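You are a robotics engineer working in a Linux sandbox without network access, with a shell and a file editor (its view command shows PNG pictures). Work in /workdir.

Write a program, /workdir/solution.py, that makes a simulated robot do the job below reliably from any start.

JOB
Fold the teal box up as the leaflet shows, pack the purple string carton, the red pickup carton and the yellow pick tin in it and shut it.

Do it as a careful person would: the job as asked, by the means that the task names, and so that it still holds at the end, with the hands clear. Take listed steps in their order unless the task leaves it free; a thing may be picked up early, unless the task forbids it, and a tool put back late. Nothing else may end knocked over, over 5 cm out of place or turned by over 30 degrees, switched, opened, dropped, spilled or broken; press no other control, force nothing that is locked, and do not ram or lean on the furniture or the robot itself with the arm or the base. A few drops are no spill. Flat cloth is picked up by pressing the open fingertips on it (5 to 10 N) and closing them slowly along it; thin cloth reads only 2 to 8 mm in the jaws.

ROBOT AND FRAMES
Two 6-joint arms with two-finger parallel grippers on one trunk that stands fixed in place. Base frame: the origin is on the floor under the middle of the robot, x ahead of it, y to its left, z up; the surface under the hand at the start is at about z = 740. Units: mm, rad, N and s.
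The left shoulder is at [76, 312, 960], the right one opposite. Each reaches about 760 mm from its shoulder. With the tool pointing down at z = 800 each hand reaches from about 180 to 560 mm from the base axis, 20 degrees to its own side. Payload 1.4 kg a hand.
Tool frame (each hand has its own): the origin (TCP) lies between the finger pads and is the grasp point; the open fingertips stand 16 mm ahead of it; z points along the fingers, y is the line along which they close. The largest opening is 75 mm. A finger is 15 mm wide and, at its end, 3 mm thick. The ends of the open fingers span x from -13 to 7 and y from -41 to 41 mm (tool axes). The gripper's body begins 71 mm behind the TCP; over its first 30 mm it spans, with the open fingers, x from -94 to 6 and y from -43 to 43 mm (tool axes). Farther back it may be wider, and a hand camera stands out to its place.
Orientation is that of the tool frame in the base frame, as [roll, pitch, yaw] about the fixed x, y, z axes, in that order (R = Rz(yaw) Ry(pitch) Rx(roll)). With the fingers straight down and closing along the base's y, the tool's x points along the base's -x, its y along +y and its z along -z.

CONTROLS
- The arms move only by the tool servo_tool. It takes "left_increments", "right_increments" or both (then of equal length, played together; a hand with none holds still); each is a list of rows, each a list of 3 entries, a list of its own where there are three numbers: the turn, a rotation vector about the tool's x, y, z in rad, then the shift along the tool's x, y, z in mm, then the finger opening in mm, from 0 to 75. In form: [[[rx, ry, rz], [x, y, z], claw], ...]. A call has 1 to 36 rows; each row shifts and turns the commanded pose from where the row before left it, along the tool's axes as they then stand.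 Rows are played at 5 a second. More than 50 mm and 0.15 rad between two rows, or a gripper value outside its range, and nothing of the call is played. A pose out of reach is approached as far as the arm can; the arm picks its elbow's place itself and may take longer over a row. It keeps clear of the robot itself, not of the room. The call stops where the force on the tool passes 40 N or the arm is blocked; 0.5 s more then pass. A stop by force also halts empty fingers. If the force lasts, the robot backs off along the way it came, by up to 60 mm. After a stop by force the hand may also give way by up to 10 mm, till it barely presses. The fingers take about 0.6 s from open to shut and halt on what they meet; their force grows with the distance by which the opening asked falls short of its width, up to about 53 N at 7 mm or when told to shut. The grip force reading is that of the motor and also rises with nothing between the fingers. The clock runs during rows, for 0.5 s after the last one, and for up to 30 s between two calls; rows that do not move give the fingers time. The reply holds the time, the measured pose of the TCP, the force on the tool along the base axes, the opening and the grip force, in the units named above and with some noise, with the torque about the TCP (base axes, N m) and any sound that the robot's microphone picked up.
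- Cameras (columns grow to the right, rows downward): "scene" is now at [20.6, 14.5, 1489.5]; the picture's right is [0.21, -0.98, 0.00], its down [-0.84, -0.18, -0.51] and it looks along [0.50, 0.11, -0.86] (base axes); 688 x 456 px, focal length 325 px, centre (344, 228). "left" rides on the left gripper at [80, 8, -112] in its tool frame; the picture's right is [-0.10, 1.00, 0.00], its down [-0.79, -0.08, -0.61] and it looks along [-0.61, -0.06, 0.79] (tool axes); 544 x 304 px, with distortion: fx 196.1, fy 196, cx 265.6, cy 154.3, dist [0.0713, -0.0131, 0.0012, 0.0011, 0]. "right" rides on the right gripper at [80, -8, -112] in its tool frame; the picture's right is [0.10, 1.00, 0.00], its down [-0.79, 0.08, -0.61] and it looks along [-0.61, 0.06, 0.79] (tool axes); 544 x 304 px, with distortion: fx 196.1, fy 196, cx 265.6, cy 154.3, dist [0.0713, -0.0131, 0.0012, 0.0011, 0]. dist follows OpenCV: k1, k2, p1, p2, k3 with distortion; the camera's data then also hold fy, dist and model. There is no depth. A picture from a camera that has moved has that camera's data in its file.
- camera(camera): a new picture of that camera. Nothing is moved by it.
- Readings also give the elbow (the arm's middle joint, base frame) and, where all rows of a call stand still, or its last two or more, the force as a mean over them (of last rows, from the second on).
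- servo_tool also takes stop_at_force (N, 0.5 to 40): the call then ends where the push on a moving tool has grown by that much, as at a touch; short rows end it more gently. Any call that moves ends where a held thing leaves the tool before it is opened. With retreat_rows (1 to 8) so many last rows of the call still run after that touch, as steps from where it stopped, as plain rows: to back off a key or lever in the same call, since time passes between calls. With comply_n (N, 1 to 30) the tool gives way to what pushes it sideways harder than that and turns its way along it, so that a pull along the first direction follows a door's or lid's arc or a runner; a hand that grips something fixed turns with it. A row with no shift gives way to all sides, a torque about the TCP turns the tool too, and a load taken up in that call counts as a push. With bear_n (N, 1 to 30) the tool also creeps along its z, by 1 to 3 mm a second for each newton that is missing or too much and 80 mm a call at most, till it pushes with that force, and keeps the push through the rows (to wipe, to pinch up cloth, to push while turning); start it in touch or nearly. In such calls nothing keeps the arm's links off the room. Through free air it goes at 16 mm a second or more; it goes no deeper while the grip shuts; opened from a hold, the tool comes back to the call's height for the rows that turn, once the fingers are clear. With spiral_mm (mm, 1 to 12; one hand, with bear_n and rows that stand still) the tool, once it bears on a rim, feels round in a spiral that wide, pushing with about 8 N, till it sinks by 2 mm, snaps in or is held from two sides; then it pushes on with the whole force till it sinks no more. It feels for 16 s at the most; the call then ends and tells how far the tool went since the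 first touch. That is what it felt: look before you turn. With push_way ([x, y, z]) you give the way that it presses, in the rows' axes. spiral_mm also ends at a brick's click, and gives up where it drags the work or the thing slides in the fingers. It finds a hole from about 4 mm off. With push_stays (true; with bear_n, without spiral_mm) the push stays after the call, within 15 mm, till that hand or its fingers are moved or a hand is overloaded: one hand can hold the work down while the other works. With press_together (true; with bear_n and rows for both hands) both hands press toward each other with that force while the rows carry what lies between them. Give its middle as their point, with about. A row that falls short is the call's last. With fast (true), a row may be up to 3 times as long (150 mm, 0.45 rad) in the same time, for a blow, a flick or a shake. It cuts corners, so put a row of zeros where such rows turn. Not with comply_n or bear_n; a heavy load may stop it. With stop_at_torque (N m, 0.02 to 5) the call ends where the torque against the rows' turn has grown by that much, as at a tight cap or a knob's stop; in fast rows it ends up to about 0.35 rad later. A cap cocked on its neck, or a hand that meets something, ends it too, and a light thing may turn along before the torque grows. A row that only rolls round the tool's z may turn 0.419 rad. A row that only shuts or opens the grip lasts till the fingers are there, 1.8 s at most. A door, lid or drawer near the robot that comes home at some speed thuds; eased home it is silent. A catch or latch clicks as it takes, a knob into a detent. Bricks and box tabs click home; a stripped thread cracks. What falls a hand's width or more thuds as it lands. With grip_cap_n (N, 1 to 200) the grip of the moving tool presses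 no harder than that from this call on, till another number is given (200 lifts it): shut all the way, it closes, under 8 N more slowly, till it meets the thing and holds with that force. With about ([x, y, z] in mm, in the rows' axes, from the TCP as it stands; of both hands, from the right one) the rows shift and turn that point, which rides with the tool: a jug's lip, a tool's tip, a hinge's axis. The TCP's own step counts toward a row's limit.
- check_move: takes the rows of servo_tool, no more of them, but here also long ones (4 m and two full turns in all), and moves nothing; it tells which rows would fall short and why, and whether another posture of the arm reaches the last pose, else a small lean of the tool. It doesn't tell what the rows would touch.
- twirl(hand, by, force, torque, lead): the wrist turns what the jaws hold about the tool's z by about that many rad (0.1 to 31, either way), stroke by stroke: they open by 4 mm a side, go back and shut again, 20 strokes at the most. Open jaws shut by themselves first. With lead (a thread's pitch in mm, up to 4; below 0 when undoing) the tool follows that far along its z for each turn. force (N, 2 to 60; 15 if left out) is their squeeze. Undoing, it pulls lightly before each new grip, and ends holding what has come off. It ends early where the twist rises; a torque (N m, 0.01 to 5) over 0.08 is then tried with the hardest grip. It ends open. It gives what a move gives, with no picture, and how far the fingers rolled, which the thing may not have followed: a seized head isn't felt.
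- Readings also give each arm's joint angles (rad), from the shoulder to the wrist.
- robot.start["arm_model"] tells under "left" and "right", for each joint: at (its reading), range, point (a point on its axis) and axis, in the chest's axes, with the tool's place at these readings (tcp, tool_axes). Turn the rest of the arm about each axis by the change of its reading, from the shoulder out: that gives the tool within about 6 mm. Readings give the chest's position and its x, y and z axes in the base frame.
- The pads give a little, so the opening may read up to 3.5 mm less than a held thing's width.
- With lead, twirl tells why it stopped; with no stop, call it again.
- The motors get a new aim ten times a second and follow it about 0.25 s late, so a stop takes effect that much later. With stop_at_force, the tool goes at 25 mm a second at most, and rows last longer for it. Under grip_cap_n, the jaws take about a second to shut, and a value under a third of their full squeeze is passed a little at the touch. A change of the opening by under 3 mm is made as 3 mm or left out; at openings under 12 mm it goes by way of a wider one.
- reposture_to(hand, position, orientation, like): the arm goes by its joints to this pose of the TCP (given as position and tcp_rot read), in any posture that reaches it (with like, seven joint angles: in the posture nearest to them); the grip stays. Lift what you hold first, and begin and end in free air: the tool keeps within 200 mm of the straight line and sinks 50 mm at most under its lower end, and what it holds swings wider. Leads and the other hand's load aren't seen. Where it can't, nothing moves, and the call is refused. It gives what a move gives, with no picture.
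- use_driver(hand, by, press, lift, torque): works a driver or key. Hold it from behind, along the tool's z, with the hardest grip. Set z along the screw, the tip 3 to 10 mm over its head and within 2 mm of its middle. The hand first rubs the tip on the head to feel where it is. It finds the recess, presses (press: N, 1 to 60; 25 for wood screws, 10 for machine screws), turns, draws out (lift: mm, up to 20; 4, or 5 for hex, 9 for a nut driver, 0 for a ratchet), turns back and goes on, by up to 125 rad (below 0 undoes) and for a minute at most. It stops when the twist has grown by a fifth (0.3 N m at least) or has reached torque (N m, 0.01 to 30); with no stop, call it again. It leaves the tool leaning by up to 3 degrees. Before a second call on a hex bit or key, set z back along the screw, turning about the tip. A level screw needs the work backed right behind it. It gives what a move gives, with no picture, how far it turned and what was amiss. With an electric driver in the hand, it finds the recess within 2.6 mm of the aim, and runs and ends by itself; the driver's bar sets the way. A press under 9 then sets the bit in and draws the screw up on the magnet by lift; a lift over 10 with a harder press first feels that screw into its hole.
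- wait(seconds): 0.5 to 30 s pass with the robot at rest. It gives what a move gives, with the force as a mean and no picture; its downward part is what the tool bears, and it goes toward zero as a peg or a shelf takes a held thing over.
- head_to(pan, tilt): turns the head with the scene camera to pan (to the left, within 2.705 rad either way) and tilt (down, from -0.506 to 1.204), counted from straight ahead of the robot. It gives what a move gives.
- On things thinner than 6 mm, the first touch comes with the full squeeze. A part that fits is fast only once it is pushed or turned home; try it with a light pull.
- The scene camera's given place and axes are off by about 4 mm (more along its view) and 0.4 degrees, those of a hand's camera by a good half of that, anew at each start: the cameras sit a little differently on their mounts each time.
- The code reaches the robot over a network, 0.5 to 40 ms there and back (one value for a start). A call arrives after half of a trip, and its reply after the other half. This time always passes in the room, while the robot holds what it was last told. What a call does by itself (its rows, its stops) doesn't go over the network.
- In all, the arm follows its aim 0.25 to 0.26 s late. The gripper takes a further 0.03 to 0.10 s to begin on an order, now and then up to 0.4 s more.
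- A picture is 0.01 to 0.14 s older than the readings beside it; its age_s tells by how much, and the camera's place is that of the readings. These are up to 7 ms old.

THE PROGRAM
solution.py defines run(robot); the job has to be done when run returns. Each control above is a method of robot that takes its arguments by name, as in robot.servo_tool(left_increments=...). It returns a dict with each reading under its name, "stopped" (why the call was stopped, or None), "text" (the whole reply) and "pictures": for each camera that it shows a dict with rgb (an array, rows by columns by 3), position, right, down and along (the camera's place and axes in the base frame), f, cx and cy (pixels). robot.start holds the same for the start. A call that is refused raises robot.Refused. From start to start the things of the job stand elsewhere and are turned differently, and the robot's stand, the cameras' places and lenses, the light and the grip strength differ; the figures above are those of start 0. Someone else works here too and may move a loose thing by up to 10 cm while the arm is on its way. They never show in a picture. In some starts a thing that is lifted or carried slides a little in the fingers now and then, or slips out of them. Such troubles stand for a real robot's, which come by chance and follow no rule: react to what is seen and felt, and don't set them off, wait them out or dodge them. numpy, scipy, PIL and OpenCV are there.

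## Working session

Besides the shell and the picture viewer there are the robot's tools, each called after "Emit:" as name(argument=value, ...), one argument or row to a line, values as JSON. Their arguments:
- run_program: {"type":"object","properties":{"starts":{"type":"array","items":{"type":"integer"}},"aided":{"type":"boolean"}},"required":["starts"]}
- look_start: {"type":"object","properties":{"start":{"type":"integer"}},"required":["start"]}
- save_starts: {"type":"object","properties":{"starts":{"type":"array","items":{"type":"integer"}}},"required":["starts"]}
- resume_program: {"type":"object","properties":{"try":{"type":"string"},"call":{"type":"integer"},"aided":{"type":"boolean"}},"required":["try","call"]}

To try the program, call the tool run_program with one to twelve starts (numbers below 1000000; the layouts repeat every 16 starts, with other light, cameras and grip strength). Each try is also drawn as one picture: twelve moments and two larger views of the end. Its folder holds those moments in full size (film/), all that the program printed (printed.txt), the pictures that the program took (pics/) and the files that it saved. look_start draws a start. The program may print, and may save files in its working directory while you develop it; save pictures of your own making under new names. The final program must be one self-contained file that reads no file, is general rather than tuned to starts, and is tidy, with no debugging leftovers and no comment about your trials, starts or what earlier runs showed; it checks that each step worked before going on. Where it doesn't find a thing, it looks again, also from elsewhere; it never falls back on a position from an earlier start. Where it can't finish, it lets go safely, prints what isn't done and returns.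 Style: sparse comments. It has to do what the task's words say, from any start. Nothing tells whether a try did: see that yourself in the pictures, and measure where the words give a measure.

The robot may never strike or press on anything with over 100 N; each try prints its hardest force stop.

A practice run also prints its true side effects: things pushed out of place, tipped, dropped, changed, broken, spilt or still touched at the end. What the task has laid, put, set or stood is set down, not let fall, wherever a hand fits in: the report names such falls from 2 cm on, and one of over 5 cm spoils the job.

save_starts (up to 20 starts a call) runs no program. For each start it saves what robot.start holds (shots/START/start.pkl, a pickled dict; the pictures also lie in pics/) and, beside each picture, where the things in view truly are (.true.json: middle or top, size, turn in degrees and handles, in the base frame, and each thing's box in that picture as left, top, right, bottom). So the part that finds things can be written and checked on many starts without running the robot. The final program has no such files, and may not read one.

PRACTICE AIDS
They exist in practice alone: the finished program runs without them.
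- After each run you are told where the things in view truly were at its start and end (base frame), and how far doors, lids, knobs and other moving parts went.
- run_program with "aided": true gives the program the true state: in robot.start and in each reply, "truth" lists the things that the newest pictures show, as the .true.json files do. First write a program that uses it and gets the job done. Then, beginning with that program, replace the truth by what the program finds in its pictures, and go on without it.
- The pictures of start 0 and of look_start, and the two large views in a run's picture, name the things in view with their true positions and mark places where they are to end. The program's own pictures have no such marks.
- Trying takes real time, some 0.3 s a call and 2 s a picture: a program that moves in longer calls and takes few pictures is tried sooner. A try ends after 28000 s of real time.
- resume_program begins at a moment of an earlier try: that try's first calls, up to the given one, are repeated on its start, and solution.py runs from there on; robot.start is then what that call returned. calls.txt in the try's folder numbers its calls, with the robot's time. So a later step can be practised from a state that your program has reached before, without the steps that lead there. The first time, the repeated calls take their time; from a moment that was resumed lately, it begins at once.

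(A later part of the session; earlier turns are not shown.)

```bash
cd /workdir; sed -n 480,1002p src/e.py
```

```text
            yield 0.005 * (lean - 21), self.front_wall_plan(box, hand) + self.seating_plan(box, hand)

    def front_wall_plan(self, box, hand):
        left, right = self.arms
        pin = self.pin(box)

        def lower_finger(y, z, elevation, opening, inward=0, down=0):
            return left.pushing(tip(box.point(0, y, z), hand(elevation), opening, 1), box.B @ V(0, -inward, -down), 1)

        def behind(angle, r, elevation, opening, force=0, off=0):
            wall = box.but({'front wall': angle})
            pose = tip(wall.point(0, 91.5 + r, -off, 'front wall'), hand(elevation), opening, 1)
            return left.pushing(pose, wall.frame('front wall')[1][:, 2] * force, 1)

        def astride(bend, inward, down, z, off=0):
            top = np.interp(bend, (50, 100, 180), (48, 78, 88))
            wall = box.but({'front wall': 90, 'wall top': top, 'inner wall': bend - top})
            outer = wall.point(0, 90 + z, 0, 'front wall')
            span = (outer - wall.point(0, 179.4, -off, 'inner wall')) @ box.B
            pose = tip(outer, hand(np.clip(np.degrees(np.arctan2(span[1], -span[2])), 33, 88)), np.linalg.norm(span), 1)
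            return left.pushing(pose, box.B @ V(0, -inward, -down))

        def deep(z, width, down=0, opening=None):
            return altered(left.pushing(tip(box.point(-5, 90.5, z), hand(86), width, 1), V(0, 0, -down)), opening=opening)
        return [
            {right: pin[:2]}, {right: pin[2:]},
            {left: [lower_finger(165, 22, 35, 17), lower_finger(137, 8, 35, 17, 1.5)]}, {left: [lower_finger(138, 8, 35, 0, 1, 1)]},
            {left: [lower_finger(y, 3, elevation, 0, 0, 9) for y, elevation in ((141, 40), (145, 55), (145, 70), (145, 88))]},
            {left: [behind(angle, 56, 88, 0, force) for angle, force in ((3, 0), (15, 3), (30, 5), (45, 6), (62, 6))]},
            {left: [behind(35, 56, 84, 0), behind(35, 57, 82, 30, off=8), lower_finger(160, 20, 60, OPEN)]},
            {left: [lower_finger(165, 9, 36, OPEN), lower_finger(134, 10, 33, OPEN)],
             right: [right.pushing(tip(box.point(22, -40, CARD), pin[0][1]), box.B @ V(0, 3, -15))]},
            {left: [behind(a, 44, 33, OPEN, np.interp(a, (25, 60, 88, 90), (0, 5.5, 8.5, 10))) for a in (25, 35, 45, 55, 65, 72, 80, 88, 90)]},
            {left: [astride(*a) for a in ((55, 10, 0, 45, 6), (75, 9, 4, 41), (95, 8, 8, 35), (115, 7, 10, 30),
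                                          (130, 6, 10, 28), (145, 5, 10, 27), (160, 4, 9, 26))]},
            {left: [deep(22, 22, 6), deep(14, 26, 6), deep(14, 26, 2), deep(10, 30, 3), deep(7, 30, 7), deep(7, 30), deep(8, 22), deep(8, 14), deep(8, 9, opening=0)]},
            {left: [deep(9, 9, opening=24)], right: pin[1::-1]}]

    def seating_plan(self, box, hand):
        def pose(z, opening=0):
            return tip(box.point(-5, 88.2, z), hand(88), opening)
        return [{self.left: moves} for moves in ([pose(21, 24)], [pose(21)], [self.left.pushing(pose(13), V(0, 0, -17))],
                                                 [pose(13)], [pose(13, 30)], [on_wall(box, -10, 72, 30)])]

    def seat_tabs(self, plan):
        """A light grip that slides down the folded wall draws the tabs into the mouths of their slots."""
        astride, shut, slide, ease, release, leave = plan
        self.go(astride)
        self.go(shut, rest=4)
        self.check_grip(self.left, 2)
        self.bear(slide, rest=3, step=8, grip_cap_n=9)
        self.go(ease, step=12)
        self.go(release, rest=2, grip_cap_n=200)
        self.go(leave, rest=0)
        for arm in self.arms:
            self.park(arm)
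        self.look()

    def fold_front_wall(self):
        left, right = self.arms
        creased = self.box.angles['wall top'] > 20
        plan = self.choose(self.front_wall_options(self.box))[1] if creased else self.arrange((392, -230, 0), self.front_wall_options, self.hold_blank())
        reach, pin, deepen, pinch, bend, lift, release, under, raise_up, roll_over, squeeze, unpin, *seating = plan
        self.begin(reach, rest=0)
        self.go(pin, step=6)
        if creased:
            self.travel(left, altered(under[left][0], back=55))
        else:
            self.holding = None
            self.go({left: [left.pose, altered(left.pose, up=3, opening=17)] + deepen[left]}, step=10)
            self.go(pinch, rest=3)
            self.check_grip(left)
            self.bear(bend, rest=2)
            self.box = self.box.but({'wall top': 30, 'inner wall': 90})
            self.wait(6)
            self.bear(lift, rest=2)
            self.go(release)
        self.expect({'front wall': (20, 90, 96)})
        self.bear(under)
        self.bear(raise_up, rest=2, step=15)
        for pose in roll_over[left] + squeeze[left]:
            self.bear({left: [pose]}, rest=2, step=12)
        self.check_grip(left, 2)
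        self.box = self.box.but({'wall top': 88, 'inner wall': 92, **{k: 89 for k in CREASES if 'side' in k or 'front ear' in k}})
        self.go({left: unpin[left]}, rest=2)
        self.go(unpin, rest=0)
        self.park(right)
        self.seat_tabs(seating)
        require(self.box.angles['front wall'] > 82, 'the front wall has sprung open')

    def lock_options(self, box):
        left = self.left
        for x in (-10, -40):
            for azimuth in (0, 25, -20):
                Q = box.B @ Rz(azimuth) @ Rx(-60) @ DOWN
                pose = box.point(x, 84.5, 57) - 6 * Q[:, 1], Q, 0
                yield 0.001 * abs(x) + 0.002 * abs(azimuth), [
                    {left: [altered(pose, up=30), altered(pose, up=4)]},
                    {left: [left.pushing(pose, V(0, 0, -force)) for force in (0, 4, 8, 12, 16 + 2 * self.setbacks_here)]}]

    def lock_front_wall(self):
        """Press the wall's top with the flank of a finger till the tabs click into the base."""
        left = self.left
        if self.setbacks_here > 2 or self.box.angles['front wall'] < 80:
            self.fold_front_wall()
        elif self.setbacks_here:
            self.travel(left, on_wall(self.box, -10, 72, 30))
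            self.seat_tabs(self.choose((0, self.seating_plan(self.box, partial(from_front, self.box, lean=lean))) for lean in (21, 29))[1])
        reach, press = self.choose(self.lock_options(self.box))[1]
        self.begin(reach, step=10)
        self.bear(press, rest=5, step=8)
        self.go({left: press[left][::-1] + reach[left][::-1]}, step=12)
        self.park(left)
        self.expect({'front wall': (30, 90, 96)})
        self.look()
        require(self.clicks >= 2 and self.box.angles['front wall'] > 80, 'the tabs have not clicked home')

    # ------------------------------------------------------------ back wall, wings and flap

    def pitch_options(self, box):
        hinge = box.point(0, -91.5)
        way = [on_wall(box.turned(hinge, rot(box.B[:, 0] * np.radians(a))), 10, 22, up=-8) for a in (10, 20, 35, 50, 65, 76, 84)]
        yield 0, [{self.right: way}, {self.right: way[-2::-1] + [on_wall(box, 10, 22)]},
                  {self.right: [on_wall(box, 10, 22, 40), on_wall(box, 10, 75, 40)]}]

    def break_back_wall(self):
        """Tip the tray back onto its back wall, since lifting the lid would bend only the lid's crease."""
        if self.box.angles['back wall'] > 18:
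            return
        pitch, lower, leave = self.arrange((440, -160, -15), self.pitch_options, self.hold_wall(self.right, 10, 21), self.right)
        self.expect({'back wall': (0, 30, 55)})
        self.go(pitch, rest=2)
        self.wait(4)
        self.go(lower)
        self.go(leave, rest=0)
        self.park(self.right)
        self.look()
        require(self.box.angles['back wall'] > 18, 'the back wall has not bent')

    def back_wall_options(self, box):
        right, start = self.right, box.angles['back wall']
        for azimuth in (62, 50, 75):
            def pose(back, lid, r, elevation, off=3):
                return poke(box.but({'back wall': back, 'lid': lid}), 'lid', -30, -r, azimuth, elevation, off)
            way = [pose(*a) for a in ((start + 5, 0, 290, 20), (48, 0, 255, 23), (62, 0, 225, 25), (75, 0, 205, 25), (90, 2, 205, 25))]
            over = [pose(*a) for a in ((90, 8, 240, 30), (90, 20, 270, 35), (90, 37, 280, 45))]
            yield 0.001 * abs(azimuth - 62), [
                {right: [pose(start, 0, 390, 20, 45), pose(start, 0, 300, 20, 35)]}, {right: way}, {right: over},
                {right: over[-2::-1] + way[:1:-1] + [pose(42, 10, 260, 22, 25), pose(42, 10, 380, 22, 45)]}]

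    def raise_back_wall(self):
        reach, lift, over, leave = self.arrange((445, -160, -15), self.back_wall_options, self.hold_wall(self.left, -25, 17))
        self.begin(reach)
        self.expect({'back wall': (20, 40, 65), 'lid': (0, 12, 35)})
        self.go(lift)
        self.wait(2)
        self.go(over)
        self.wait(6)
        self.go(leave)
        self.park(self.right)
        self.look()
        require(self.box.angles['back wall'] + self.box.angles['lid'] > 40, 'the back wall has not come up')

    def wing_options(self, wing, box):
        right, s = self.right, 1 if wing == 'far wing' else -1
        start, low = max(box.angles[wing], 8), box.angles['lid']
        for high in ((50, 36) if s > 0 else (30, 40, 20)):
            for lean in (15, 8, 0):
                def pose(angle, lid, opening=0, back=0):
                    return altered(on_panel(box.but({wing: angle, 'lid': lid}), wing, s * 129.8, -281.6, 90 + s * lean, s, opening), back=back)
                rest = max(low, 0.5 * high)
                yield 0.003 * (15 - lean), [
                    {right: [pose(start, low, 60, 45), pose(start, low, 60)]}, {right: [pose(start, low)]},
                    {right: [pose(start + (156 - start) * t, low + (high - low) * min(1, 1.5 * t)) for t in shares(10)]},
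                    {right: [pose(140, high), pose(125, high), pose(106, (high + rest) / 2), pose(90, rest), pose(90, rest, 40), pose(90, rest, 40, 45)]}]

    def fold_wing(self, wing):
        plan = self.arrange((430, -135, -55), partial(self.wing_options, wing), self.hold_wall(self.left, -25, 17))
        back = self.box.angles['back wall']
        self.bend(plan, 8, {wing: (0, 90, 110), 'back wall': (back - 12, back - 1, back + 9), 'lid': (6, 21, 36)})
        require(self.box.angles[wing] > 81, f'the {wing} springs back too far')

    def flap_options(self, box):
        right = self.right
        back, lid, start = box.angles['back wall'], box.angles['lid'], box.angles['flap'] + 5
        for lean in (30, 15):
            for x in (10, 40):
                def pose(angle, t, opening=0, off=0):
                    sink = t * (back + lid - 15) / 2
                    bent = box.but({'back wall': back - sink, 'lid': lid - sink, 'flap': angle})
                    return altered(on_panel(bent, 'flap', x, -344, 90 - lean, 1, opening), back=off)
                yield 0.001 * (30 - lean), [
                    {right: [pose(start, 0, 65, 50), pose(start, 0, 65)]}, {right: [pose(start, 0)]},
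                    {right: [pose(start + (120 - start) * t, t) for t in shares(10)]},
                    {right: [pose(96, 0.8), pose(72, 0.4), pose(70, 0.15), pose(70, 0.15, 50), pose(70, 0.15, 50, 45)]}]

    def fold_flap(self):
        plan = self.arrange((420, -140, -10), self.flap_options, self.hold_wall(self.left, -25, 17))
        self.bend(plan, 6, {'flap': (-10, 67, 90), 'back wall': (0, 8, 45), 'lid': (0, 20, 36)})
        require(self.box.angles['flap'] > 52, 'the flap springs back too far')

    # ------------------------------------------------------------ packing

    def set_for_packing(self):
        self.park(self.right)
        self.arrange((405, -120, -20), self.slot_options, self.hold_wall(self.left, -25, 17))
        self.let_go(self.left)

    def slot_options(self, box):
        yield 0, [{self.left: [tip(box.point(*slot, z), box.B @ Ry(-30 if slot[0] > 0 else -35) @ DOWN, 60) for _, slot in ITEMS.values() for z in (10, 78)]}]

    def pack_options(self, name, place):
        left, box, (length, width, _, _), slot = self.left, self.box, *ITEMS[name]
        azimuth, heading, source = left.azimuth(place), box.place[2], V(*place[:2], TABLE + 7)
        top = source - 25 * Rz(azimuth)[:, 0] + V(0, 0, 72)
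        for turn, size in ((0, width), (180, width), (90, length), (270, length))[:4 if length < OPEN - 10 else 2]:
            yaw, wide = azimuth + (place[2] + turn - azimuth + 180) % 360 - 180, min(OPEN, size + 22)
            for lean in ((30, 25) if slot[0] > 0 else (30, 25, 35, 40, 45)):
                # The more the fingers lean, the farther they have to stay from the near side.
                target = box.point(max(slot[0], lean - 88), slot[1], CARD + 7)
                over = target + V(0, 0, 68)
                for roll in (0, -10, 10, -20, 20):
                    def pose(p, t, opening=0):
                        return tip(p, Rz(yaw + (heading - yaw) * t) @ Rx(roll * (1 - t)) @ Ry(-lean) @ DOWN, opening)
                    yield 0.004 * abs(lean - 28) + 0.008 * abs(roll) + 0.05 * (size == length), [
                        {left: [pose(top - V(0, 0, 10), 0, wide), pose(source + V(0, 0, 28), 0, wide), pose(source, 0, wide)]},
                        {left: [pose(source + V(0, 0, 28), 0)] + [pose(top + (over - top) * t, t) for t in np.linspace(0, 1, 5)]},
                        {left: [pose(target + V(0, 0, 25), 1), pose(target, 1)]},
                        {left: [pose(target, 1, size + 10), pose(over, 1, size + 10)]}]

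    def transfer(self, name, plan):
        """Grasp an item, carry it and set it down."""
        left, (reach, carry, lower, leave) = self.left, plan
        size = leave[left][0][2] - 10
        self.begin(reach, rest=2, step=20)
        self.go({left: [altered(left.goal, opening=0)]}, rest=4, grip_cap_n=20)
        require(size - 6 < left.width < size + 5, f'the {name} is not in the jaws')
        self.way_back = [altered(pose, opening=0) for pose in reach[left]]
        for move, step in ((carry, 30), (lower, 15)):
            self.go(move, 2, step, despite=())
            require(left.width > size - 6, f'the {name} has slipped out')
        self.way_back = None
        self.go({left: leave[left][:1]}, rest=3, grip_cap_n=200)
        self.go(leave, rest=0)
        self.park(left)

    def pack(self, name):
        left, place = self.left, self.lay_ready(name)
        for other in list(ITEMS)[:list(ITEMS).index(name)] if self.setbacks_here else ():
            if not self.check_in(other):
                self.pack(other)
                place = self.lay_ready(name)
        self.items.pop(name, None)
        self.travel(left, self.choose(self.pack_options(name, place))[1][0][left][0], rest=3)
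        seen = find_item(self.view('left'), name, around(place, 90), box=self.box)
        require(seen is not None and np.linalg.norm(seen[:2] - place[:2]) < 20, f'the {name} is not where it was')
        self.transfer(name, self.choose(self.pack_options(name, seen))[1])
< truncated lines 258-261 >
..."
        self.packed.pop(name, None)
        view = self.look()[0]
        self.items.pop(name, None)
        others = {other: self.packed.get(other, V(*slot, 0)) for other, (_, slot) in ITEMS.items() if other != name}
        for closely in (False, True):
            place = place_of(name, self.examine(name)) if closely else find_item(view, name, around(self.box.o, 150), TABLE + CARD, self.box)
            if place is not None:
                place = (place - self.box.place) @ self.box.B
                bulk = bulk_of(name, lying(name, place, CARD))
                if (abs(bulk[:, :2] + (0, 8)) < (95, 80)).all() and all(gap_to(k, lying(k, p, CARD), bulk) > 2 for k, p in others.items()):
                    self.packed[name] = place
                    return True
        return False

    # ------------------------------------------------------------ items that lie badly

    def crowding(self, balls):
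        """How far the balls are from the box and the items."""
        box = self.box
        local = np.c_[(balls[:, :3] - box.o) @ box.B, balls[:, 3]]
        walls = np.maximum(distance(abs(local[:, :3]) - (103, 93, 57)), -distance(abs(local[:, :3] + (0, 2.5, 0)) - (100, 84, 1000)))
        lid = box.cloud()
        return min((walls - balls[:, 3]).min(), gap(balls, lid[(lid[:, :3] - box.o) @ box.B[:, 1] < -140]), self.item_gap(balls),
                   *(gap_to(name, lying(name, place, CARD), local) for name, place in self.packed.items()))

    def is_handy(self, name, place):
        return (place is not None and gap(bulk_of(name, lying(name, place)), self.box.cloud()) > 22
                and self.room(self.choose(self.pack_options(name, place))[1]) > 0)

    def lay_ready(self, name):
        """Have the item lie flat on the table where it is easy to grasp, and return its place."""
        left, drags = self.left, 0
        for turn in range(7):
            self.park(left)
            view = self.look()[0]
            self.items.pop(name, None)
            place = find_item(view, name, self.table, box=self.box)
            if self.is_handy(name, place) and (turn or self.setbacks_here < 2):
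                return place
            stance, spot = self.examine(name), bare_spot(view, self.near)
            if self.is_handy(name, place_of(name, stance)):
                return place_of(name, stance)
            worth, (reach, release) = self.choose(self.grasp_options(name, stance))
            if worth > 0.02 - 0.05 * drags:
                self.transfer(name, [reach, *self.choose(self.put_down_options(name, stance, release[left][0], spot))[1]])
            else:
                reach, drag, leave = self.choose(self.drag_options(name, stance, spot))[1]
                self.begin(reach, step=15)
                self.go(drag, step=8)
                self.go(leave, rest=0)
                drags += 1
        raise Setback(f'the {name} cannot be laid ready')

    def examine(self, name):
        """The item's stance, from what all the cameras see of it."""
        for pan in (-0.1, 0.3, -0.5):
            self.take(self.robot.head_to(pan=pan, tilt=1.05))
            views = [self.view('scene')]
            middle = glimpse(views[0], name, self.table)
            if middle is not None:
                break
        self.take(self.robot.head_to(pan=-0.1, tilt=1.05))
        middle = self.box.point(0, 0, 20) if middle is None else middle
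        for arm, other in (self.arms[::-1], self.arms):
            worth, plan = self.choose(self.hover_options(arm, middle), {other: other.pose})
            if worth > -0.12:
                self.travel(arm, plan[0][arm][0], rest=3)
                views.append(self.view(arm.name))
                self.park(arm)
        stance = find_stance(views, name, middle, self.box)
        require(stance, f'the {name} is not to be seen')
        return stance

    def hover_options(self, arm, point):
        for lean, yaw in product((0, 12, 25, 38, 50), (-70, -45, -20, 5)):
            pose = altered(tip(point, Rz(arm.azimuth(point) + (yaw + 15 * self.setbacks_here) * arm.side) @ Ry(-lean) @ DOWN, OPEN), back=110)
            yield 0.003 * lean + 0.001 * abs(yaw + 45) + 0.01 * max(0, 25 - self.crowding(arm.swept([pose]))), [{arm: [pose]}]

    def grasp_options(self, name, stance):
        left, (c, R) = self.left, stance
        for size, across in zip(np.tile(size_of(name), 2), [*R.T, *-R.T]):
            if size < OPEN - 10 and abs(across[2]) < 0.72:
                down = (across * across[2] - V(0, 0, 1)) / np.sqrt(1 - across[2] ** 2)
                frame = np.c_[np.cross(across, down), across, down]
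                for lean, spare, shift in product((30, 15, 45), (20, 9), (0, -12, 12)):
                    wide = min(OPEN, size + spare)
                    depth = min(6, (TABLE + CARD + 6 + wide / 2 * abs(across[2]) - c[2] - shift * frame[2, 0]) / down[2])
                    way = [tip(c + frame @ V(shift, 0, depth - back), frame @ Ry(-lean), wide) for back in (80, 50, 35, 20, 10, 0)]
                    cost = 0.02 * max(0, 3 - self.crowding(left.swept(way))) + 0.002 * abs(lean - 30) + 0.003 * abs(shift) + 0.004 * (20 - spare)
                    yield cost + 0.04 * (size != size_of(name)[1]), [{left: way}, {left: [altered(way[-1], opening=size + 10)]}]

    def put_down_options(self, name, stance, grasp, spot):
        """Set a grasped item on the table as level as the hand can; from 45 degrees it settles flat by itself."""
        left, (p, Q, opening) = self.left, grasp
        held, up = (np.vstack([corners_of(name, stance), tip_of(grasp, 1), tip_of(grasp, -1)]) - p) @ Q, Q.T @ stance[1][:, 2]
        lifted = p + V(0, 0, 75), Q, 0
        for roll, lean, yaw in product((0, -45, 45), range(0, 61, 10), (0, -40, 40, -80, 80)):
            T = Rz(left.azimuth(spot) + yaw) @ Rx(roll) @ Ry(-lean) @ DOWN
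            end = spot - V(0, 0, (held @ T[2]).min()), T, 0
            yield 0.008 * np.degrees(np.arccos(min(1, abs(T[2] @ up)))) + 0.001 * abs(yaw), [
                {left: [(p + V(0, 0, 30), Q, 0)] + [blend(lifted, altered(end, up=80), t) for t in np.linspace(0, 1, 5)]},
                {left: [altered(end, up=25), end]}, {left: [altered(end, up, back, opening) for up, back in ((0, 0), (3, 45), (45, 55))]}]

    def drag_options(self, name, stance, spot):
        """Press a fingertip on the item and draw it to where it has more room."""
        left, (c, R), bulk = self.left, stance, bulk_of(name, stance)
        top, touching = c + V(0, 0, (size_of(name) / 2 / (abs(R[2]) + 1e-6)).min()), min(0, self.crowding(bulk))

        def worth(way):
            gaps = [self.crowding(bulk + V(*way * t, 0)) for t in shares(5)]
            return min(gaps[-1], 30) + 20 * min(0, min(gaps) - touching + 1) - 0.1 * np.linalg.norm(c + way - spot)
        way = max((length * way for way in WAYS for length in (20, 35, 60, 100)), key=worth)
        for lean, spin in product((10, 20, 30, 45, 56, 64), (0, 90, -90)):
            Q = Rz(left.azimuth(c)) @ Ry(-lean) @ Rz(spin) @ DOWN
            stroke = [tip(top + way * t, Q) for t in (0, 0, 0.5, 1)]
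            yield 0.001 * lean + 0.01 * max(0, 3 - self.crowding(left.swept(stroke))), [
                {left: [altered(stroke[0], up) for up in (60, 10)]}, {left: [left.pushing(pose, V(0, 0, -3.5)) for pose in stroke]},
                {left: [altered(stroke[-1], up) for up in (3, 60)]}]

    # ------------------------------------------------------------ shutting

    def shut_options(self, box):
        left, right = self.arms
        start, low, flap = (box.angles[k] for k in ('back wall', 'lid', 'flap'))
        # A lid that has been down before is pushed near its crease, or its wings land on the ears.
        r, force, held = (283, 0, 90) if low < 28 else (168, 4, max(start, 105 - low))
        buffer = left.pushing(poke(box, 'front wall', -25, 116, -90, 42, 0), box.B @ V(0, -0.6 * force, 0))
        for azimuth in (50, 62, 40):
            def lifting(back, lid, r, elevation, off=2, force=0):
                pose = poke(box.but({'back wall': back, 'lid': lid}), 'lid', -20, -r, azimuth, elevation, off)
                return right.pushing(pose, box.B @ V(0, 1, -0.3) * force)
            over = [lifting(90, low + (62 - low) * t, r + (243 - r) * t, 25 + 22 * t, force=force * (1 - t)) for t in np.linspace(0, 1, 5)]
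            yield 0.001 * abs(azimuth - 50), [
                {right: [lifting(start, low, r + 67, 20, 20), lifting(start, low, r - 3, 20, 16)]},
                {right: [lifting(start + (held - start) * t, low, r, 20 + 5 * t) for t in np.linspace(0, 1, 7)]},
                {left: [on_wall(box, -25, 30, 30)]},
                {left: [on_wall(box, -25, 74, 30), altered(buffer, up=50, back=45, opening=30), altered(buffer, back=25), buffer]},
                {right: over}, {left: [altered(buffer, up=30, back=60)]},
                {left: [altered(cradle(box, 60, flap, slack=8), back=45), cradle(box, 62, flap, slack=5), cradle(box, 66, flap + 5)]},
                {right: [altered(over[-1], back=50), altered(backstop(box), back=70), backstop(box)]},
                self.tucking(box, 0), {right: [backstop(box), altered(backstop(box), back=60)]}]

    def tucking(self, box, extra):
        """Bend the flap in while the lid is still high, and open the jaws once its edge is down behind the wall."""
        way = ((63, box.angles['flap'] + 3, 31, 0), (64, 90, 32, 3), (65, 110, 32, 5.5), (71, 110, 32, 5.5), (76, 108, 31, 5.5), (80, 104, 27, 5))
        poses = [(cradle(box, lid, flap, 48, r), V(0, -force * (1 + extra), (60 - lid) / 10)) for lid, flap, r, force in way]
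        poses.append((on_lid(box, 8, 64), V(0, -1, -3)))
        return {self.left: [self.left.pushing(pose, box.B @ force) for pose, force in poses],
                self.right: [self.right.pushing(backstop(box), box.B @ V(0, -0.7 * force[1], 0)) for _, force in poses]}

    def shut(self):
        if self.box.angles['back wall'] + self.box.angles['lid'] < 150:
            self.tuck_flap()
        else:
            self.travel(self.left, on_lid(self.box, 60))
            self.press_lid()
        for arm in self.arms:
            self.park(arm)
        self.expect({'back wall': (0, 89, 93), 'lid': (6, 90, 96)})
        view, place = self.look()[0], self.box.place
        require(self.box.angles['back wall'] + self.box.angles['lid'] > 175, 'the lid stands ajar')
        require(all(find_item(view, name, around(place, 110)) is None for name in ITEMS), 'the lid does not cover the items')

    def tuck_flap(self):
        self.box = self.box.but({'flap': 68})
        plan = self.arrange((425, -130, -3), self.shut_options, self.hold_wall(self.left, -25, 30))
        reach, lift, release, brace, over, away, touch, back_up, _, leave = plan
        self.begin(reach)
        self.expect({'back wall': (0, 89, 93), 'lid': (6, 90, 96)})
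        self.go(lift)
        self.holding = None
        self.go(release, rest=3)
        self.go(brace)
        self.go(over, step=20)
        self.go(away, rest=0)
        self.box = self.box.but({'lid': 60})
        self.begin(touch, rest=2)
        self.go(back_up, rest=2)
        for extra in (0, 0.2, 0.4):
            self.bear(self.tucking(self.box, extra), rest=2, step=6)
            if self.press_lid():
                break
        else:
            raise Setback('the flap has not gone in')
        self.box = self.box.but({'lid': 90, 'flap': 88})
        self.go(leave, rest=0)

    def press_lid(self):
        """Press the lid home, and tell whether it went down."""
        left, home = self.left, on_lid(self.box)
        self.bear({left: [left.pushing(home, V(0, 0, -force)) for force in (3, 7 + 2 * self.setbacks_here)]}, rest=5, step=5)
        down = tip_of(left.pose, -1)[2] < TABLE + 70
        self.go({left: [home, altered(home, up=50)]}, rest=0, step=15)
        return down

    # ------------------------------------------------------------ the whole job

    def steps(self):
        yield 'find the box', self.survey
        yield 'calibrate the right arm', partial(self.calibrate, self.right, 6)
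        yield 'lay the blank out', self.lay_out
        yield 'calibrate the right arm', partial(self.calibrate, self.right, 3)
        yield 'calibrate the left arm', partial(self.calibrate, self.left, 8)
        yield 'take hold of the blank', self.take_hold
        for side in ('near side', 'far side'):
            yield f'raise the {side}', partial(self.raise_side, side)
            yield f'set the {side} upright', partial(self.set_side, side)
        for ear in ('near front ear', 'far front ear', 'far back ear', 'near back ear'):
            yield f'fold the {ear} in', partial(self.fold_ear, ear)
        yield 'fold the front wall', self.fold_front_wall
        yield 'lock the front wall', self.lock_front_wall
        yield 'bend the back wall', self.break_back_wall
        yield 'raise the back wall', self.raise_back_wall
        for wing in ('far wing', 'near wing'):
            yield f'fold the {wing} in', partial(self.fold_wing, wing)
        yield 'fold the flap in', self.fold_flap
        yield 'set the box ready', self.set_for_packing
        for name in ITEMS:
            yield f'pack the {name}', partial(self.pack, name)
        yield 'shut the lid', self.shut

    def recover(self):
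        """Put back what is carried, take the hands off, but for a sound hold on the box, and look afresh."""
        way_back, self.way_back = self.way_back, None
        if way_back and self.left.width > 12:
            self.go({self.left: [altered(self.left.pose, up=way_back[0][0][2] + 10 - self.left.pose[0][2], opening=0)] + way_back}, rest=2, step=20)
        for arm in (self.right, self.left):
            if not arm.parked and (arm is self.right or not self.holding or arm.width < 0.9 or arm.astray):
                self.let_go(arm)
            if arm is self.right or not self.holding:
                self.park(arm)
        if self.box:
            if self.holding == 'inner wall':
                self.look_aloft()
                self.go({self.left: [self.hold_blank()(self.box.level(), 6)]}, rest=2, step=12)
            self.box = self.box.level()
            self.look()

    def attempt(self, step):
        """Try a step a few times; return what went wrong last, or None."""
        trouble = None
        for self.setbacks_here in range(5):
            try:
                if trouble:
                    self.recover()
                return step()
            except (Setback, self.robot.Refused) as setback:
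                trouble = str(setback)
                self.setbacks += 1
        return trouble


def run(robot):
    job = Job(robot)
    steps = list(job.steps())
    for k, (_, step) in enumerate(steps):
        trouble = job.attempt(step)
        if trouble:
            job.holding = None
            job.attempt(job.recover)
            print(f'Stopped, because {trouble}. Not done:', '; '.join(what for what, _ in steps[k:]))
            return
```

```bash
cd /workdir; cat src/d.py src/c.py
```

```text
# ---------------------------------------------------------------- moving
# A move is {arm: poses}, played together; a plan is a list of moves; an option is (cost, plan).

ROOMY = 0.2
# Card that gives way in the jaws stops a call, and so may a fingertip that slides down onto the base. Both arms then lose their aims.
GIVING, JOLT = 'left the tool', 'force on the tool'


class Rig:
    """The two arms, the cameras and what is known of the table."""

    def __init__(self, robot):
        self.robot = robot
        self.arms = self.left, self.right = Arm('left', robot.start), Arm('right', robot.start)
        self.box, self.doubts = None, {}
        self.items, self.packed = {}, {}
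        self.near, self.end, self.leaflet = 0, -1000, V(1000, 0)
        self.scene_error = np.zeros(3), np.eye(3)
        self.clicks = 0

    def take(self, reply):
        for arm in self.arms:
            arm.update(reply)
        self.clicks += sum(line.count('click') for line in reply['text'].split('\n') if line.startswith('heard'))
        return reply

    def wait(self, seconds):
        self.take(self.robot.wait(seconds=seconds))

    def go(self, move, rest=1, step=30, despite=(GIVING,), **options):
        """Play a move, given in true poses; after the kinds of stop in despite it goes on."""
        rows, last = {arm: [] for arm in move}, {arm: arm.goal for arm in move}
        for station in self.stations([move]):
            n = max(row_count(last[arm], station[arm], step, 0.13) for arm in move)
            for arm in move:
                for p, R, opening in (blend(last[arm], station[arm], t) for t in shares(n)):
                    rows[arm].append((*arm.read_of(p, R), opening))
                    if arm.joints(*rows[arm][-1][:2])[1] < -0.02:
                        raise Setback(f'a pose is out of reach of the {arm.name} arm')
            last = station
        rows = {arm: path + path[-1:] * rest for arm, path in rows.items()}
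        for _ in range(20):
            rows = self.play(rows, despite, options)
            if not any(rows.values()):
                return
        raise Setback('the hands keep stopping')

    def bear(self, move, **options):
        """Play a move that presses on the card."""
        self.go(move, despite=(GIVING, JOLT), **options)

    def play(self, rows, despite, options):
        """Send as many rows as one call takes, and return those that are left."""
        before = {arm: (*arm.aim, arm.grip) for arm in self.arms}
        reply = self.take(self.robot.servo_tool(**{f'{arm.name}_increments': increments(before[arm], path[:36]) for arm, path in rows.items()}, **options))
        for arm, path in rows.items():
            *arm.aim, arm.grip = path[:36][-1]
        stopped = reply['stopped'] or ''
        if not stopped:
            short = [arm for arm in rows if f'{arm.name} hand out of reach' in reply['text']]
            for arm in short:
                arm.astray = True
            for arm in short:
                if row_count(arm.aim, arm.read, 14, 0.1) > 1:
                    arm.barred.append(arm.goal)
                    raise Setback('a pose was out of reach')
            return {arm: path[36:] for arm, path in rows.items()}
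        for arm in self.arms:
            arm.aim, arm.astray = arm.read, False
        if not any(kind in stopped for kind in despite):
            raise Setback(stopped)
        k, n = int(re.search(r'row (\d+)', reply['text']).group(1)), max(map(len, rows.values()))
        rows = {arm: rows.get(arm, [before[arm]] * n)[min(k, n) - 1:] for arm in self.arms}
        starts = {arm: (*arm.read, path[0][2]) for arm, path in rows.items()}
        n = max(row_count(starts[arm], path[0], 45, 0.14) for arm, path in rows.items())
        return {arm: [blend(starts[arm], path[0], t) for t in shares(n)] + path[1:] for arm, path in rows.items()}

    @staticmethod
    def stations(plan, held=()):
        now = dict(held)
        for move in plan:
            for k in range(max(map(len, move.values()))):
                now = {**now, **{arm: path[min(k, len(path) - 1)] for arm, path in move.items()}}
                yield now

    def item_gap(self, balls):
        return min((gap_to(name, lying(name, place), balls) for name, place in self.items.items()), default=1000)

    def leaflet_gap(self, balls):
        x, y, z, radius = balls.T
        return (distance(np.c_[self.leaflet[0] + 0.15 * (z - TABLE) - x, y - self.leaflet[1]]) - radius).min()

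    def room(self, plan, held=(), floor=-9.0):
        """How much leeway a plan leaves at its tightest, in rad or 100 mm; the count ends once it is below floor."""
        stations, bodies, room = list(self.stations(plan, held)), {}, ROOMY
        for k in np.random.default_rng(0).permutation(len(stations)):
            for arm, pose in stations[k].items():
                if id(pose) not in bodies:
                    q, margin = arm.joints(*arm.read_of(*pose[:2], rounds=1))
                    balls, trunk = arm.body(q, pose[2])
                    bodies[id(pose)] = balls
                    borne = V(0, 0, 0.6 * max(0, TABLE - tip_of(pose)[2]), 0)
                    if any(row_count(pose, barred, 25, 0.15) == 1 for barred in arm.barred):
                        margin = -0.2
                    room = min(room, margin, trunk / 100, self.leaflet_gap(balls) / 100, self.item_gap(balls + borne) / 100)
            if len(stations[k]) == 2:
                a, b = (bodies[id(pose)] for pose in stations[k].values())
                room = min(room, (np.linalg.norm(a[-1] - b[-1]) - 185) / 100, (gap(a, b) - 15) / 100)
            if room <= floor:
                break
        return room

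    def choose(self, options, held=(), floor=-9.0):
        """The plan with the most room for its cost, and what it is worth."""
        best = None
        for cost, plan in options:
            if ROOMY - cost > floor:
                worth = self.room(plan, held, floor + cost) - cost
                if worth > floor:
                    floor, best = worth, plan
        return floor, best

    def route(self, arm, pose, room):
        """A way through free air, by the joints, with at most one bend."""
        other = self.arms[arm is self.left]
        opening = max(arm.grip, pose[2])
        things = other.swept([altered(other.pose, opening=other.grip)]) + V(0, 0, 0, 30)
        if self.box:
            things = np.vstack([things, self.box.cloud()])

        def clearance(q):
            balls, trunk = arm.body(q, opening)
            return min(gap(balls, things), self.item_gap(balls), self.leaflet_gap(balls), (balls[:, 2] - balls[:, 3]).min() - TABLE - 20, trunk + 8)
        q0, q1 = (arm.joints(*end[:2])[0] for end in (arm.goal, pose))
        c0, c1, rng = clearance(q0), clearance(q1), np.random.default_rng(0)
        vias = (q0 + q1) / 2 + rng.normal(size=(600, 6)) * rng.uniform(0.1, 0.8, (600, 1))
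        vias = np.clip(vias, arm.LIMITS[:, 0] + 0.2, arm.LIMITS[:, 1] - 0.2)
        for via in [(q0 + q1) / 2, *vias[(np.linalg.norm(vias - q0, axis=1) + np.linalg.norm(vias - q1, axis=1)).argsort()]]:
            path = np.vstack([np.linspace(a, b, int(abs(b - a).max() / 0.08) + 2)[1:] for a, b in ((q0, via), (via, q1))])
            if all(clearance(q) > min(room, c0 + 40 * abs(q - q0).max() - 3, c1 + 40 * abs(q - q1).max() - 3) for q in rng.permutation(path)):
                return [(*arm.forward(q)[:2], pose[2] if t > 0.5 else opening) for q, t in zip(path, shares(len(path)))]

    def travel(self, arm, pose, rest=0):
        path = self.route(arm, pose, 25) or self.route(arm, pose, 8)
        if not path:
            raise Setback(f'the {arm.name} arm has no free way')
        self.go({arm: path}, rest, step=45)

    def park(self, arm):
        if not arm.parked:
            self.travel(arm, arm.rest)
        if arm.astray:
            # A row that fell short has left the aim unknown; this move sets it anew.
            p, R = arm.read
            self.take(self.robot.reposture_to(hand=arm.name, position=p.tolist(), like=list(arm.angles),
                                              orientation=Rotation.from_matrix(R).as_euler('xyz').tolist()))
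            arm.aim, arm.astray = (p, R), False

    def begin(self, move, rest=1, **options):
        """Travel to where a move starts, and play it."""
        for arm, path in move.items():
            self.travel(arm, path[0])
        self.go(move, rest, **options)

    def view(self, camera):
        picture = self.robot.camera(camera=camera)['pictures'][camera]
        if camera == 'scene':
            c, C = camera_pose(picture)
            pose = c + C @ self.scene_error[0], C @ self.scene_error[1]
        else:
            arm = self.arms[camera == 'right']
            pose = arm.eye(arm.posture_of(picture), arm.par)
        return View(picture, pose, np.vstack([arm.shadow() for arm in self.arms]))

    def expect(self, angles):
        """angles: for each crease that has been worked, its least, likeliest and greatest angle."""
        self.box = self.box.but({crease: angle for crease, (_, angle, _) in angles.items()})
        self.doubts.update({crease: (low, high) for crease, (low, _, high) in angles.items()})

    def look(self, *cameras, lifted=False, faith=0):
        """Measure where the box is, and the creases in doubt."""
        views = [self.view(camera) for camera in ('scene', *cameras)]
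        spread = spread_of(10, 10, 5, 4, 2.5) if lifted else spread_of(8, 0.7, 0.4, 3, 2.5)
        box = locate(views, self.box, spread, self.doubts, faith)
        shapes = [self.box] + [self.box.but({k: low + t * (high - low) for k, (low, high) in self.doubts.items()}) for t in (0.5, 0.1) if self.doubts]
        for shape, enough in zip(shapes, (0.55, 0.42, 0.42)):
            if trust(views, box) < enough and not lifted:
                found = find_box(views[0], shape, self.box.place[2] + np.arange(-60, 61, 4))
                box = max(box, locate(views, found.level(), spread, self.doubts), key=lambda b: merit(views, b))
        if trust(views, box) < 0.42:
            raise Setback('the box cannot be made out')
        box = self.box.but({crease: box.angles[crease] for crease in self.doubts}, box.o, box.B)
        self.box = box if lifted else box.level()
        self.doubts = {}
        self.find_items(views[0])
        return views

    @property
    def table(self):
        return self.near - 30, self.near + 560, -450, 550

    def find_items(self, view):
        places = {name: find_item(view, name, self.table) for name in ITEMS if name not in self.packed}
        self.items.update({name: place for name, place in places.items() if place is not None})


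def row_count(a, b, step, turn):
    return int(max(1, np.ceil(max(np.linalg.norm(b[0] - a[0]) / step, np.linalg.norm(unrot(a[1].T @ b[1])) / turn) - 0.01)))


def increments(start, path):
    return [[unrot(Q.T @ R).tolist(), (Q.T @ (p - q)).tolist(), float(np.clip(opening, 0, OPEN))]
            for (q, Q, _), (p, R, opening) in zip([start] + path, path)]


def plan_grid(x0, x1, y0, y1, cell, z=TABLE):
    x, y = np.meshgrid(np.arange(x0, x1, cell), np.arange(y0, y1, cell), indexing='ij')
    return np.stack([x, y, np.full(x.shape, z)], -1)


def cast(eye, X, z):
    """Where the rays from the eye through X meet the level z."""
    return eye + (X - eye) * (z - eye[2]) / (X[..., 2:] - eye[2])


def find_box(view, shape, headings):
    """Search the whole table for a box that is folded like shape."""
    cell, half = 6.0, 75
    grid = plan_grid(420 - 130 * cell, 420 + 130 * cell, -150 - 140 * cell, -150 + 140 * cell, cell)
    teal = np.nan_to_num(np.clip((sample(view.teal, view.pixels(grid)) - 0.3) / 0.1, -1, 1))
    teal = (teal * np.array([view.shows(row) for row in grid])).astype(np.float32)
    found = [], []
    for heading in headings:
        box, shadow = shape.placed(420, -150, heading), np.zeros((2 * half + 1,) * 2, np.float32)
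        for panel in PANELS:
            corners = cast(view.pose[0], np.array([box.point(*c, panel=panel) for c in SHAPES[panel]]), TABLE)
            cv2.fillConvexPoly(shadow, np.rint((corners - box.o)[:, 1::-1] / cell + half).astype(int), 1)
        score = cv2.matchTemplate(teal, shadow - 0.3 * cv2.dilate(shadow, np.ones((9, 9))), cv2.TM_CCORR)
        for peaks in found:
            i, j = np.unravel_index(score.argmax(), score.shape)
            peaks.append((score[i, j], *grid[i + half, j + half, :2], heading))
            score[:, max(j - 40, 0):j + 40] = -1e9
    boxes = [locate([view], shape.placed(*place), spread_of(12, 3, 0.5, 3, 1)) for peaks in found for _, *place in sorted(peaks)[-3:]]
    return max(boxes, key=lambda box: merit([view], box))


def find_table(view, box):
    """The x of the table's near edge, and the near left corner of the leaflet that stands behind the box."""
    grid = plan_grid(100, 900, box.o[1] - 200, box.o[1] + 480, 2.0)[:, ::4]
    u = view.pixels(grid)
    red, blue = sample(view.rgb[..., 0], u), sample(view.rgb[..., 2], u)
    bare = np.array([view.shows(row) for row in grid]) & ~maximum_filter(sample(view.teal, u) > 0.05, (9, 1))
    wood = bare & (blue < 0.75 * red)
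    bright = np.percentile(red[wood], 70)
    top = wood & (red > 0.72 * bright)
    step = np.where(bare[4:] & bare[:-4] & top[4:], np.clip((red[4:] - red[:-4]) / bright, 0, 0.3), 0).sum(1)
    step *= uniform_filter1d(top.mean(1), 20, origin=-10)[4:] * (grid[4:, 0, 0] < box.o[0])
    k = step.argmax()
    peak = np.clip(step[max(k - 4, 0):k + 5] - 0.6 * step[k], 0, None)
    near = peak @ grid[2:-2, 0, 0][max(k - 4, 0):k + 5] / peak.sum()
    behind = minimum_filter(bare & ~wood, (25, 1), origin=(-12, 0)) & (grid[..., 0] > box.o[0] + 150) & (grid[..., 0] < near + 480)
    columns = behind.any(0) & (grid[0, :, 1] < box.o[1] + 330)
    if columns.sum() < 10:
        return near, V(near + 380, box.o[1] + 260)
    ends = grid[behind.argmax(0), 0, 0][columns]
    far = np.percentile(ends, 20)
    return near, V(far, grid[0, columns, 1][ends < far + 30].max() + 15)


def balanced(rgb):
    """The picture with its colour cast taken out, by the wood of the table."""
    r, g, b = np.moveaxis(rgb + 6, -1, 0)
    wood = (r > np.median(r)) & (0.65 * r < g) & (g < 0.95 * r) & (0.5 * g < b) & (b < 0.8 * g)
    return rgb * (V(1, 0.81, 0.55) / np.median(rgb[wood] / rgb[wood][:, :1], 0) if wood.mean() > 0.03 else 1)


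def bare_spot(view, near):
    """A wide place on the table with nothing on it, handy for the left arm."""
    cell = 4.0
    grid = plan_grid(near, near + 380, -100, 330, cell)
    r, g, b = (uniform_filter(np.nan_to_num(sample(c, view.pixels(grid))), 3) + 1 for c in np.moveaxis(balanced(view.rgb), -1, 0))
    bare = (abs(g / r - 0.81) < 0.07) & (abs(b / r - 0.55) < 0.11) & (r > 0.6 * np.percentile(r, 70))
    free = cell * distance_transform_edt(np.pad(median_filter(bare, 7), 1))[1:-1, 1:-1]
    return grid.reshape(-1, 3)[(np.minimum(free, 85) - 0.12 * np.linalg.norm(grid[..., :2] - (420, 110), axis=-1)).argmax()]


# ---------------------------------------------------------------- the items
# A place is (x, y, heading) of an item that lies flat; a stance is (middle, rotation) of one that may not.

# length, width, height, radius of the corners; slot in the box
ITEMS = {'purple string carton': ((98, 54, 20, 0), (0, -51)),
         'red pickup carton': ((92, 46, 26, 0), (42, 26)),
         'yellow pick tin': ((60, 46, 18, 7), (-51, 24))}
WAYS = np.array([Rz(a)[:, 0] for a in range(0, 360, 15)])


def size_of(name):
    return V(*ITEMS[name][0][:3])


def lying(name, place, floor=TABLE):
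    return V(*place[:2], floor + size_of(name)[2] / 2), Rz(place[2])


def place_of(name, stance):
    """The place of an item in this stance, or None if it is tilted or lies on top of something."""
    c, R = stance
    if abs(R[2, 2]) > cos(12) and c[2] < TABLE + size_of(name)[2] / 2 + 11:
        return V(*c[:2], np.degrees(np.arctan2(R[1, 0], R[0, 0])))


def corners_of(name, stance):
    length, width, height, radius = ITEMS[name][0]
    a = np.radians(np.arange(0, 360, 45) + 22.5)
    ring = np.sign(np.c_[np.cos(a), np.sin(a)]) * V(length / 2 - radius, width / 2 - radius) + 1.08 * radius * np.c_[np.cos(a), np.sin(a)]
    return np.vstack([np.c_[ring, [z] * 8] for z in (-height / 2, height / 2)]) @ stance[1].T + stance[0]


def bulk_of(name, stance):
    shares = np.array(list(product(*(np.linspace(-0.5, 0.5, n) for n in (9, 5, 3)))))
    return dots(shares * size_of(name) @ stance[1].T + stance[0])


def gap_to(name, stance, balls):
    return (distance(abs((balls[:, :3] - stance[0]) @ stance[1]) - size_of(name) / 2) - balls[:, 3]).min()


def item_colour(name, rgb):
    """About 1 on the item, and 0 or less on the things round it."""
    r, g, b = np.moveaxis(rgb + 6, -1, 0)
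    if 'purple' in name:
        return (np.minimum(b, 1.4 * r) - g) / np.maximum(r, b) / 0.3
    if 'red' in name:
        return np.minimum((r - g) / r - 0.2, 0.5 - 1.2 * abs(g - b) / r) / 0.35
    return np.minimum((g - b) / g - 0.35, 2.5 * (g / r - 0.6)) / 0.3 * (r > g)


def glimpse(view, name, area):
    """Roughly where a small patch of the item's colour shows within the area, or None."""
    grid = plan_grid(area[0] - 90, area[1], area[2] - 90, area[3], 3.0, TABLE + 20)
    colour = np.nan_to_num(sample(np.clip(item_colour(name, balanced(view.rgb)) - 0.3, 0, 0.5), view.pixels(grid)))
    patch = (cv2.GaussianBlur(colour, (0, 0), 7) - 2 * cv2.GaussianBlur(colour, (0, 0), 30))[30:, 30:]
    return grid[30:, 30:].reshape(-1, 3)[patch.argmax()] if patch.max() > 0.04 else None


def outlines(view, name, area, level, box, thresholds):
    """Patches of the item's colour, cast onto a level: their area, their ends in each of WAYS, and which ends nothing hides."""
    cell, rgb = 1.5, balanced(view.rgb)
    grid = plan_grid(*area, cell, level)
    colour = np.nan_to_num(sample(item_colour(name, rgb), view.pixels(grid)))
    others = np.max([item_colour(other, rgb) for other in ITEMS if other != name], 0)
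    for threshold in thresholds:
        mask = cv2.morphologyEx((colour > threshold).astype(np.uint8), cv2.MORPH_OPEN, np.ones((2, 2)), anchor=(0, 0))
        for outline in cv2.findContours(cv2.morphologyEx(mask, cv2.MORPH_CLOSE, np.ones((7, 7))), cv2.RETR_EXTERNAL, cv2.CHAIN_APPROX_SIMPLE)[0]:
            hull = cv2.convexHull(outline)
            share = cv2.contourArea(hull) * cell ** 2 / size_of(name)[:2].prod()
            if share > 0.12:
                X = grid[hull[:, 0, 1], hull[:, 0, 0]]
                ends = X[(X @ WAYS.T).argmax(0)]
                beyond = np.vstack([ends + 3.5 * np.roll(WAYS, k, 0) for k in (-3, 0, 3)])
                free = view.shows(beyond) & (sample(others, view.pixels(beyond)) < 0.45)
                if box is not None:
                    free &= box.first_hit(view.pose[0], beyond, 0) > 1
                yield share, ends, free.reshape(3, -1).all(0)


def overhang(view, ends, free, corners, shift):
    """How far the corners, as the view would show them, reach beyond an outline; it may end early where it is hidden."""
    beyond = (cast(view.pose[0], corners, ends[0, 2]) @ WAYS.T).max(0) + shift - (ends * WAYS).sum(1)
    return np.where(free, beyond, np.minimum(beyond, 0))


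def find_item(view, name, area, floor=TABLE, box=None):
    """The place of the item if it lies flat within the area, or None."""
    found = [(2.5, None)]
    for share, ends, free in outlines(view, name, area, floor + size_of(name)[2], box, (0.25, 0.45, 0.65)):
        def misfit(x):
            return overhang(view, ends, free, corners_of(name, lying(name, x, floor)), x[3])
        for heading in (0, 45, 90, 135) if 0.5 < share < 2.2 and free.sum() >= 9 else ():
            x = least_squares(lambda x: np.r_[misfit(x), x[3]], V(*ends.mean(0)[:2], heading, 0), loss='soft_l1', ftol=1e-3).x
            found.append((abs(misfit(x)).sum() / free.sum() + 0.3 * abs(x[3]) + 0.02 * (~free).sum(), x[:3]))
    return min(found, key=lambda f: f[0])[1]


def find_stance(views, name, middle, box):
    """The stance of an item near middle, from its outlines in two views or more, or None."""
    seen = []
    for view in views:
        due = cast(view.pose[0], middle, TABLE + 8)
        patches = [(share * np.exp(-np.linalg.norm(ends.mean(0) - due) / 40), ends, free)
                   for share, ends, free in outlines(view, name, around(due, 130), TABLE + 8, box, (0.45,)) if share < 3.5]
        if patches:
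            seen.append((view, *max(patches, key=lambda patch: patch[0])[1:]))
    if len(seen) < 2:
        return None

    def stance(x, R):
        return middle + x[:3], rot(np.radians(x[3:6])) @ R

    def misfit(x, R):
        corners, slips = corners_of(name, stance(x, R)), x[6:].reshape(-1, 3)
        height = corners[:, 2].min() - TABLE - CARD / 2
        beyond = [overhang(*outline, corners, WAYS[:, :2] @ slip[:2] + slip[2]) / 1.5 for outline, slip in zip(seen, slips)]
        return np.r_[np.concatenate(beyond), (slips * (0.5, 0.5, 1.5)).ravel(), height * (0.7 if height < 0 else 0.3)]
    starts = [Rz(heading) @ tilt for heading in (0, 45, 90, 135) for tilt in (np.eye(3), Rx(45), Rx(90), Rx(-45), Ry(35), Ry(90), Ry(-35))]
    fits = [(least_squares(misfit, np.zeros(6 + 3 * len(seen)), loss='soft_l1', ftol=3e-3, args=(R,)), R) for R in starts]
    fitted, R = min(fits, key=lambda f: f[0].cost)
    return stance(fitted.x, R) if fitted.cost < 25 * len(seen) else None


def around(place, radius):
    return place[0] - radius, place[0] + radius, place[1] - radius, place[1] + radius
```

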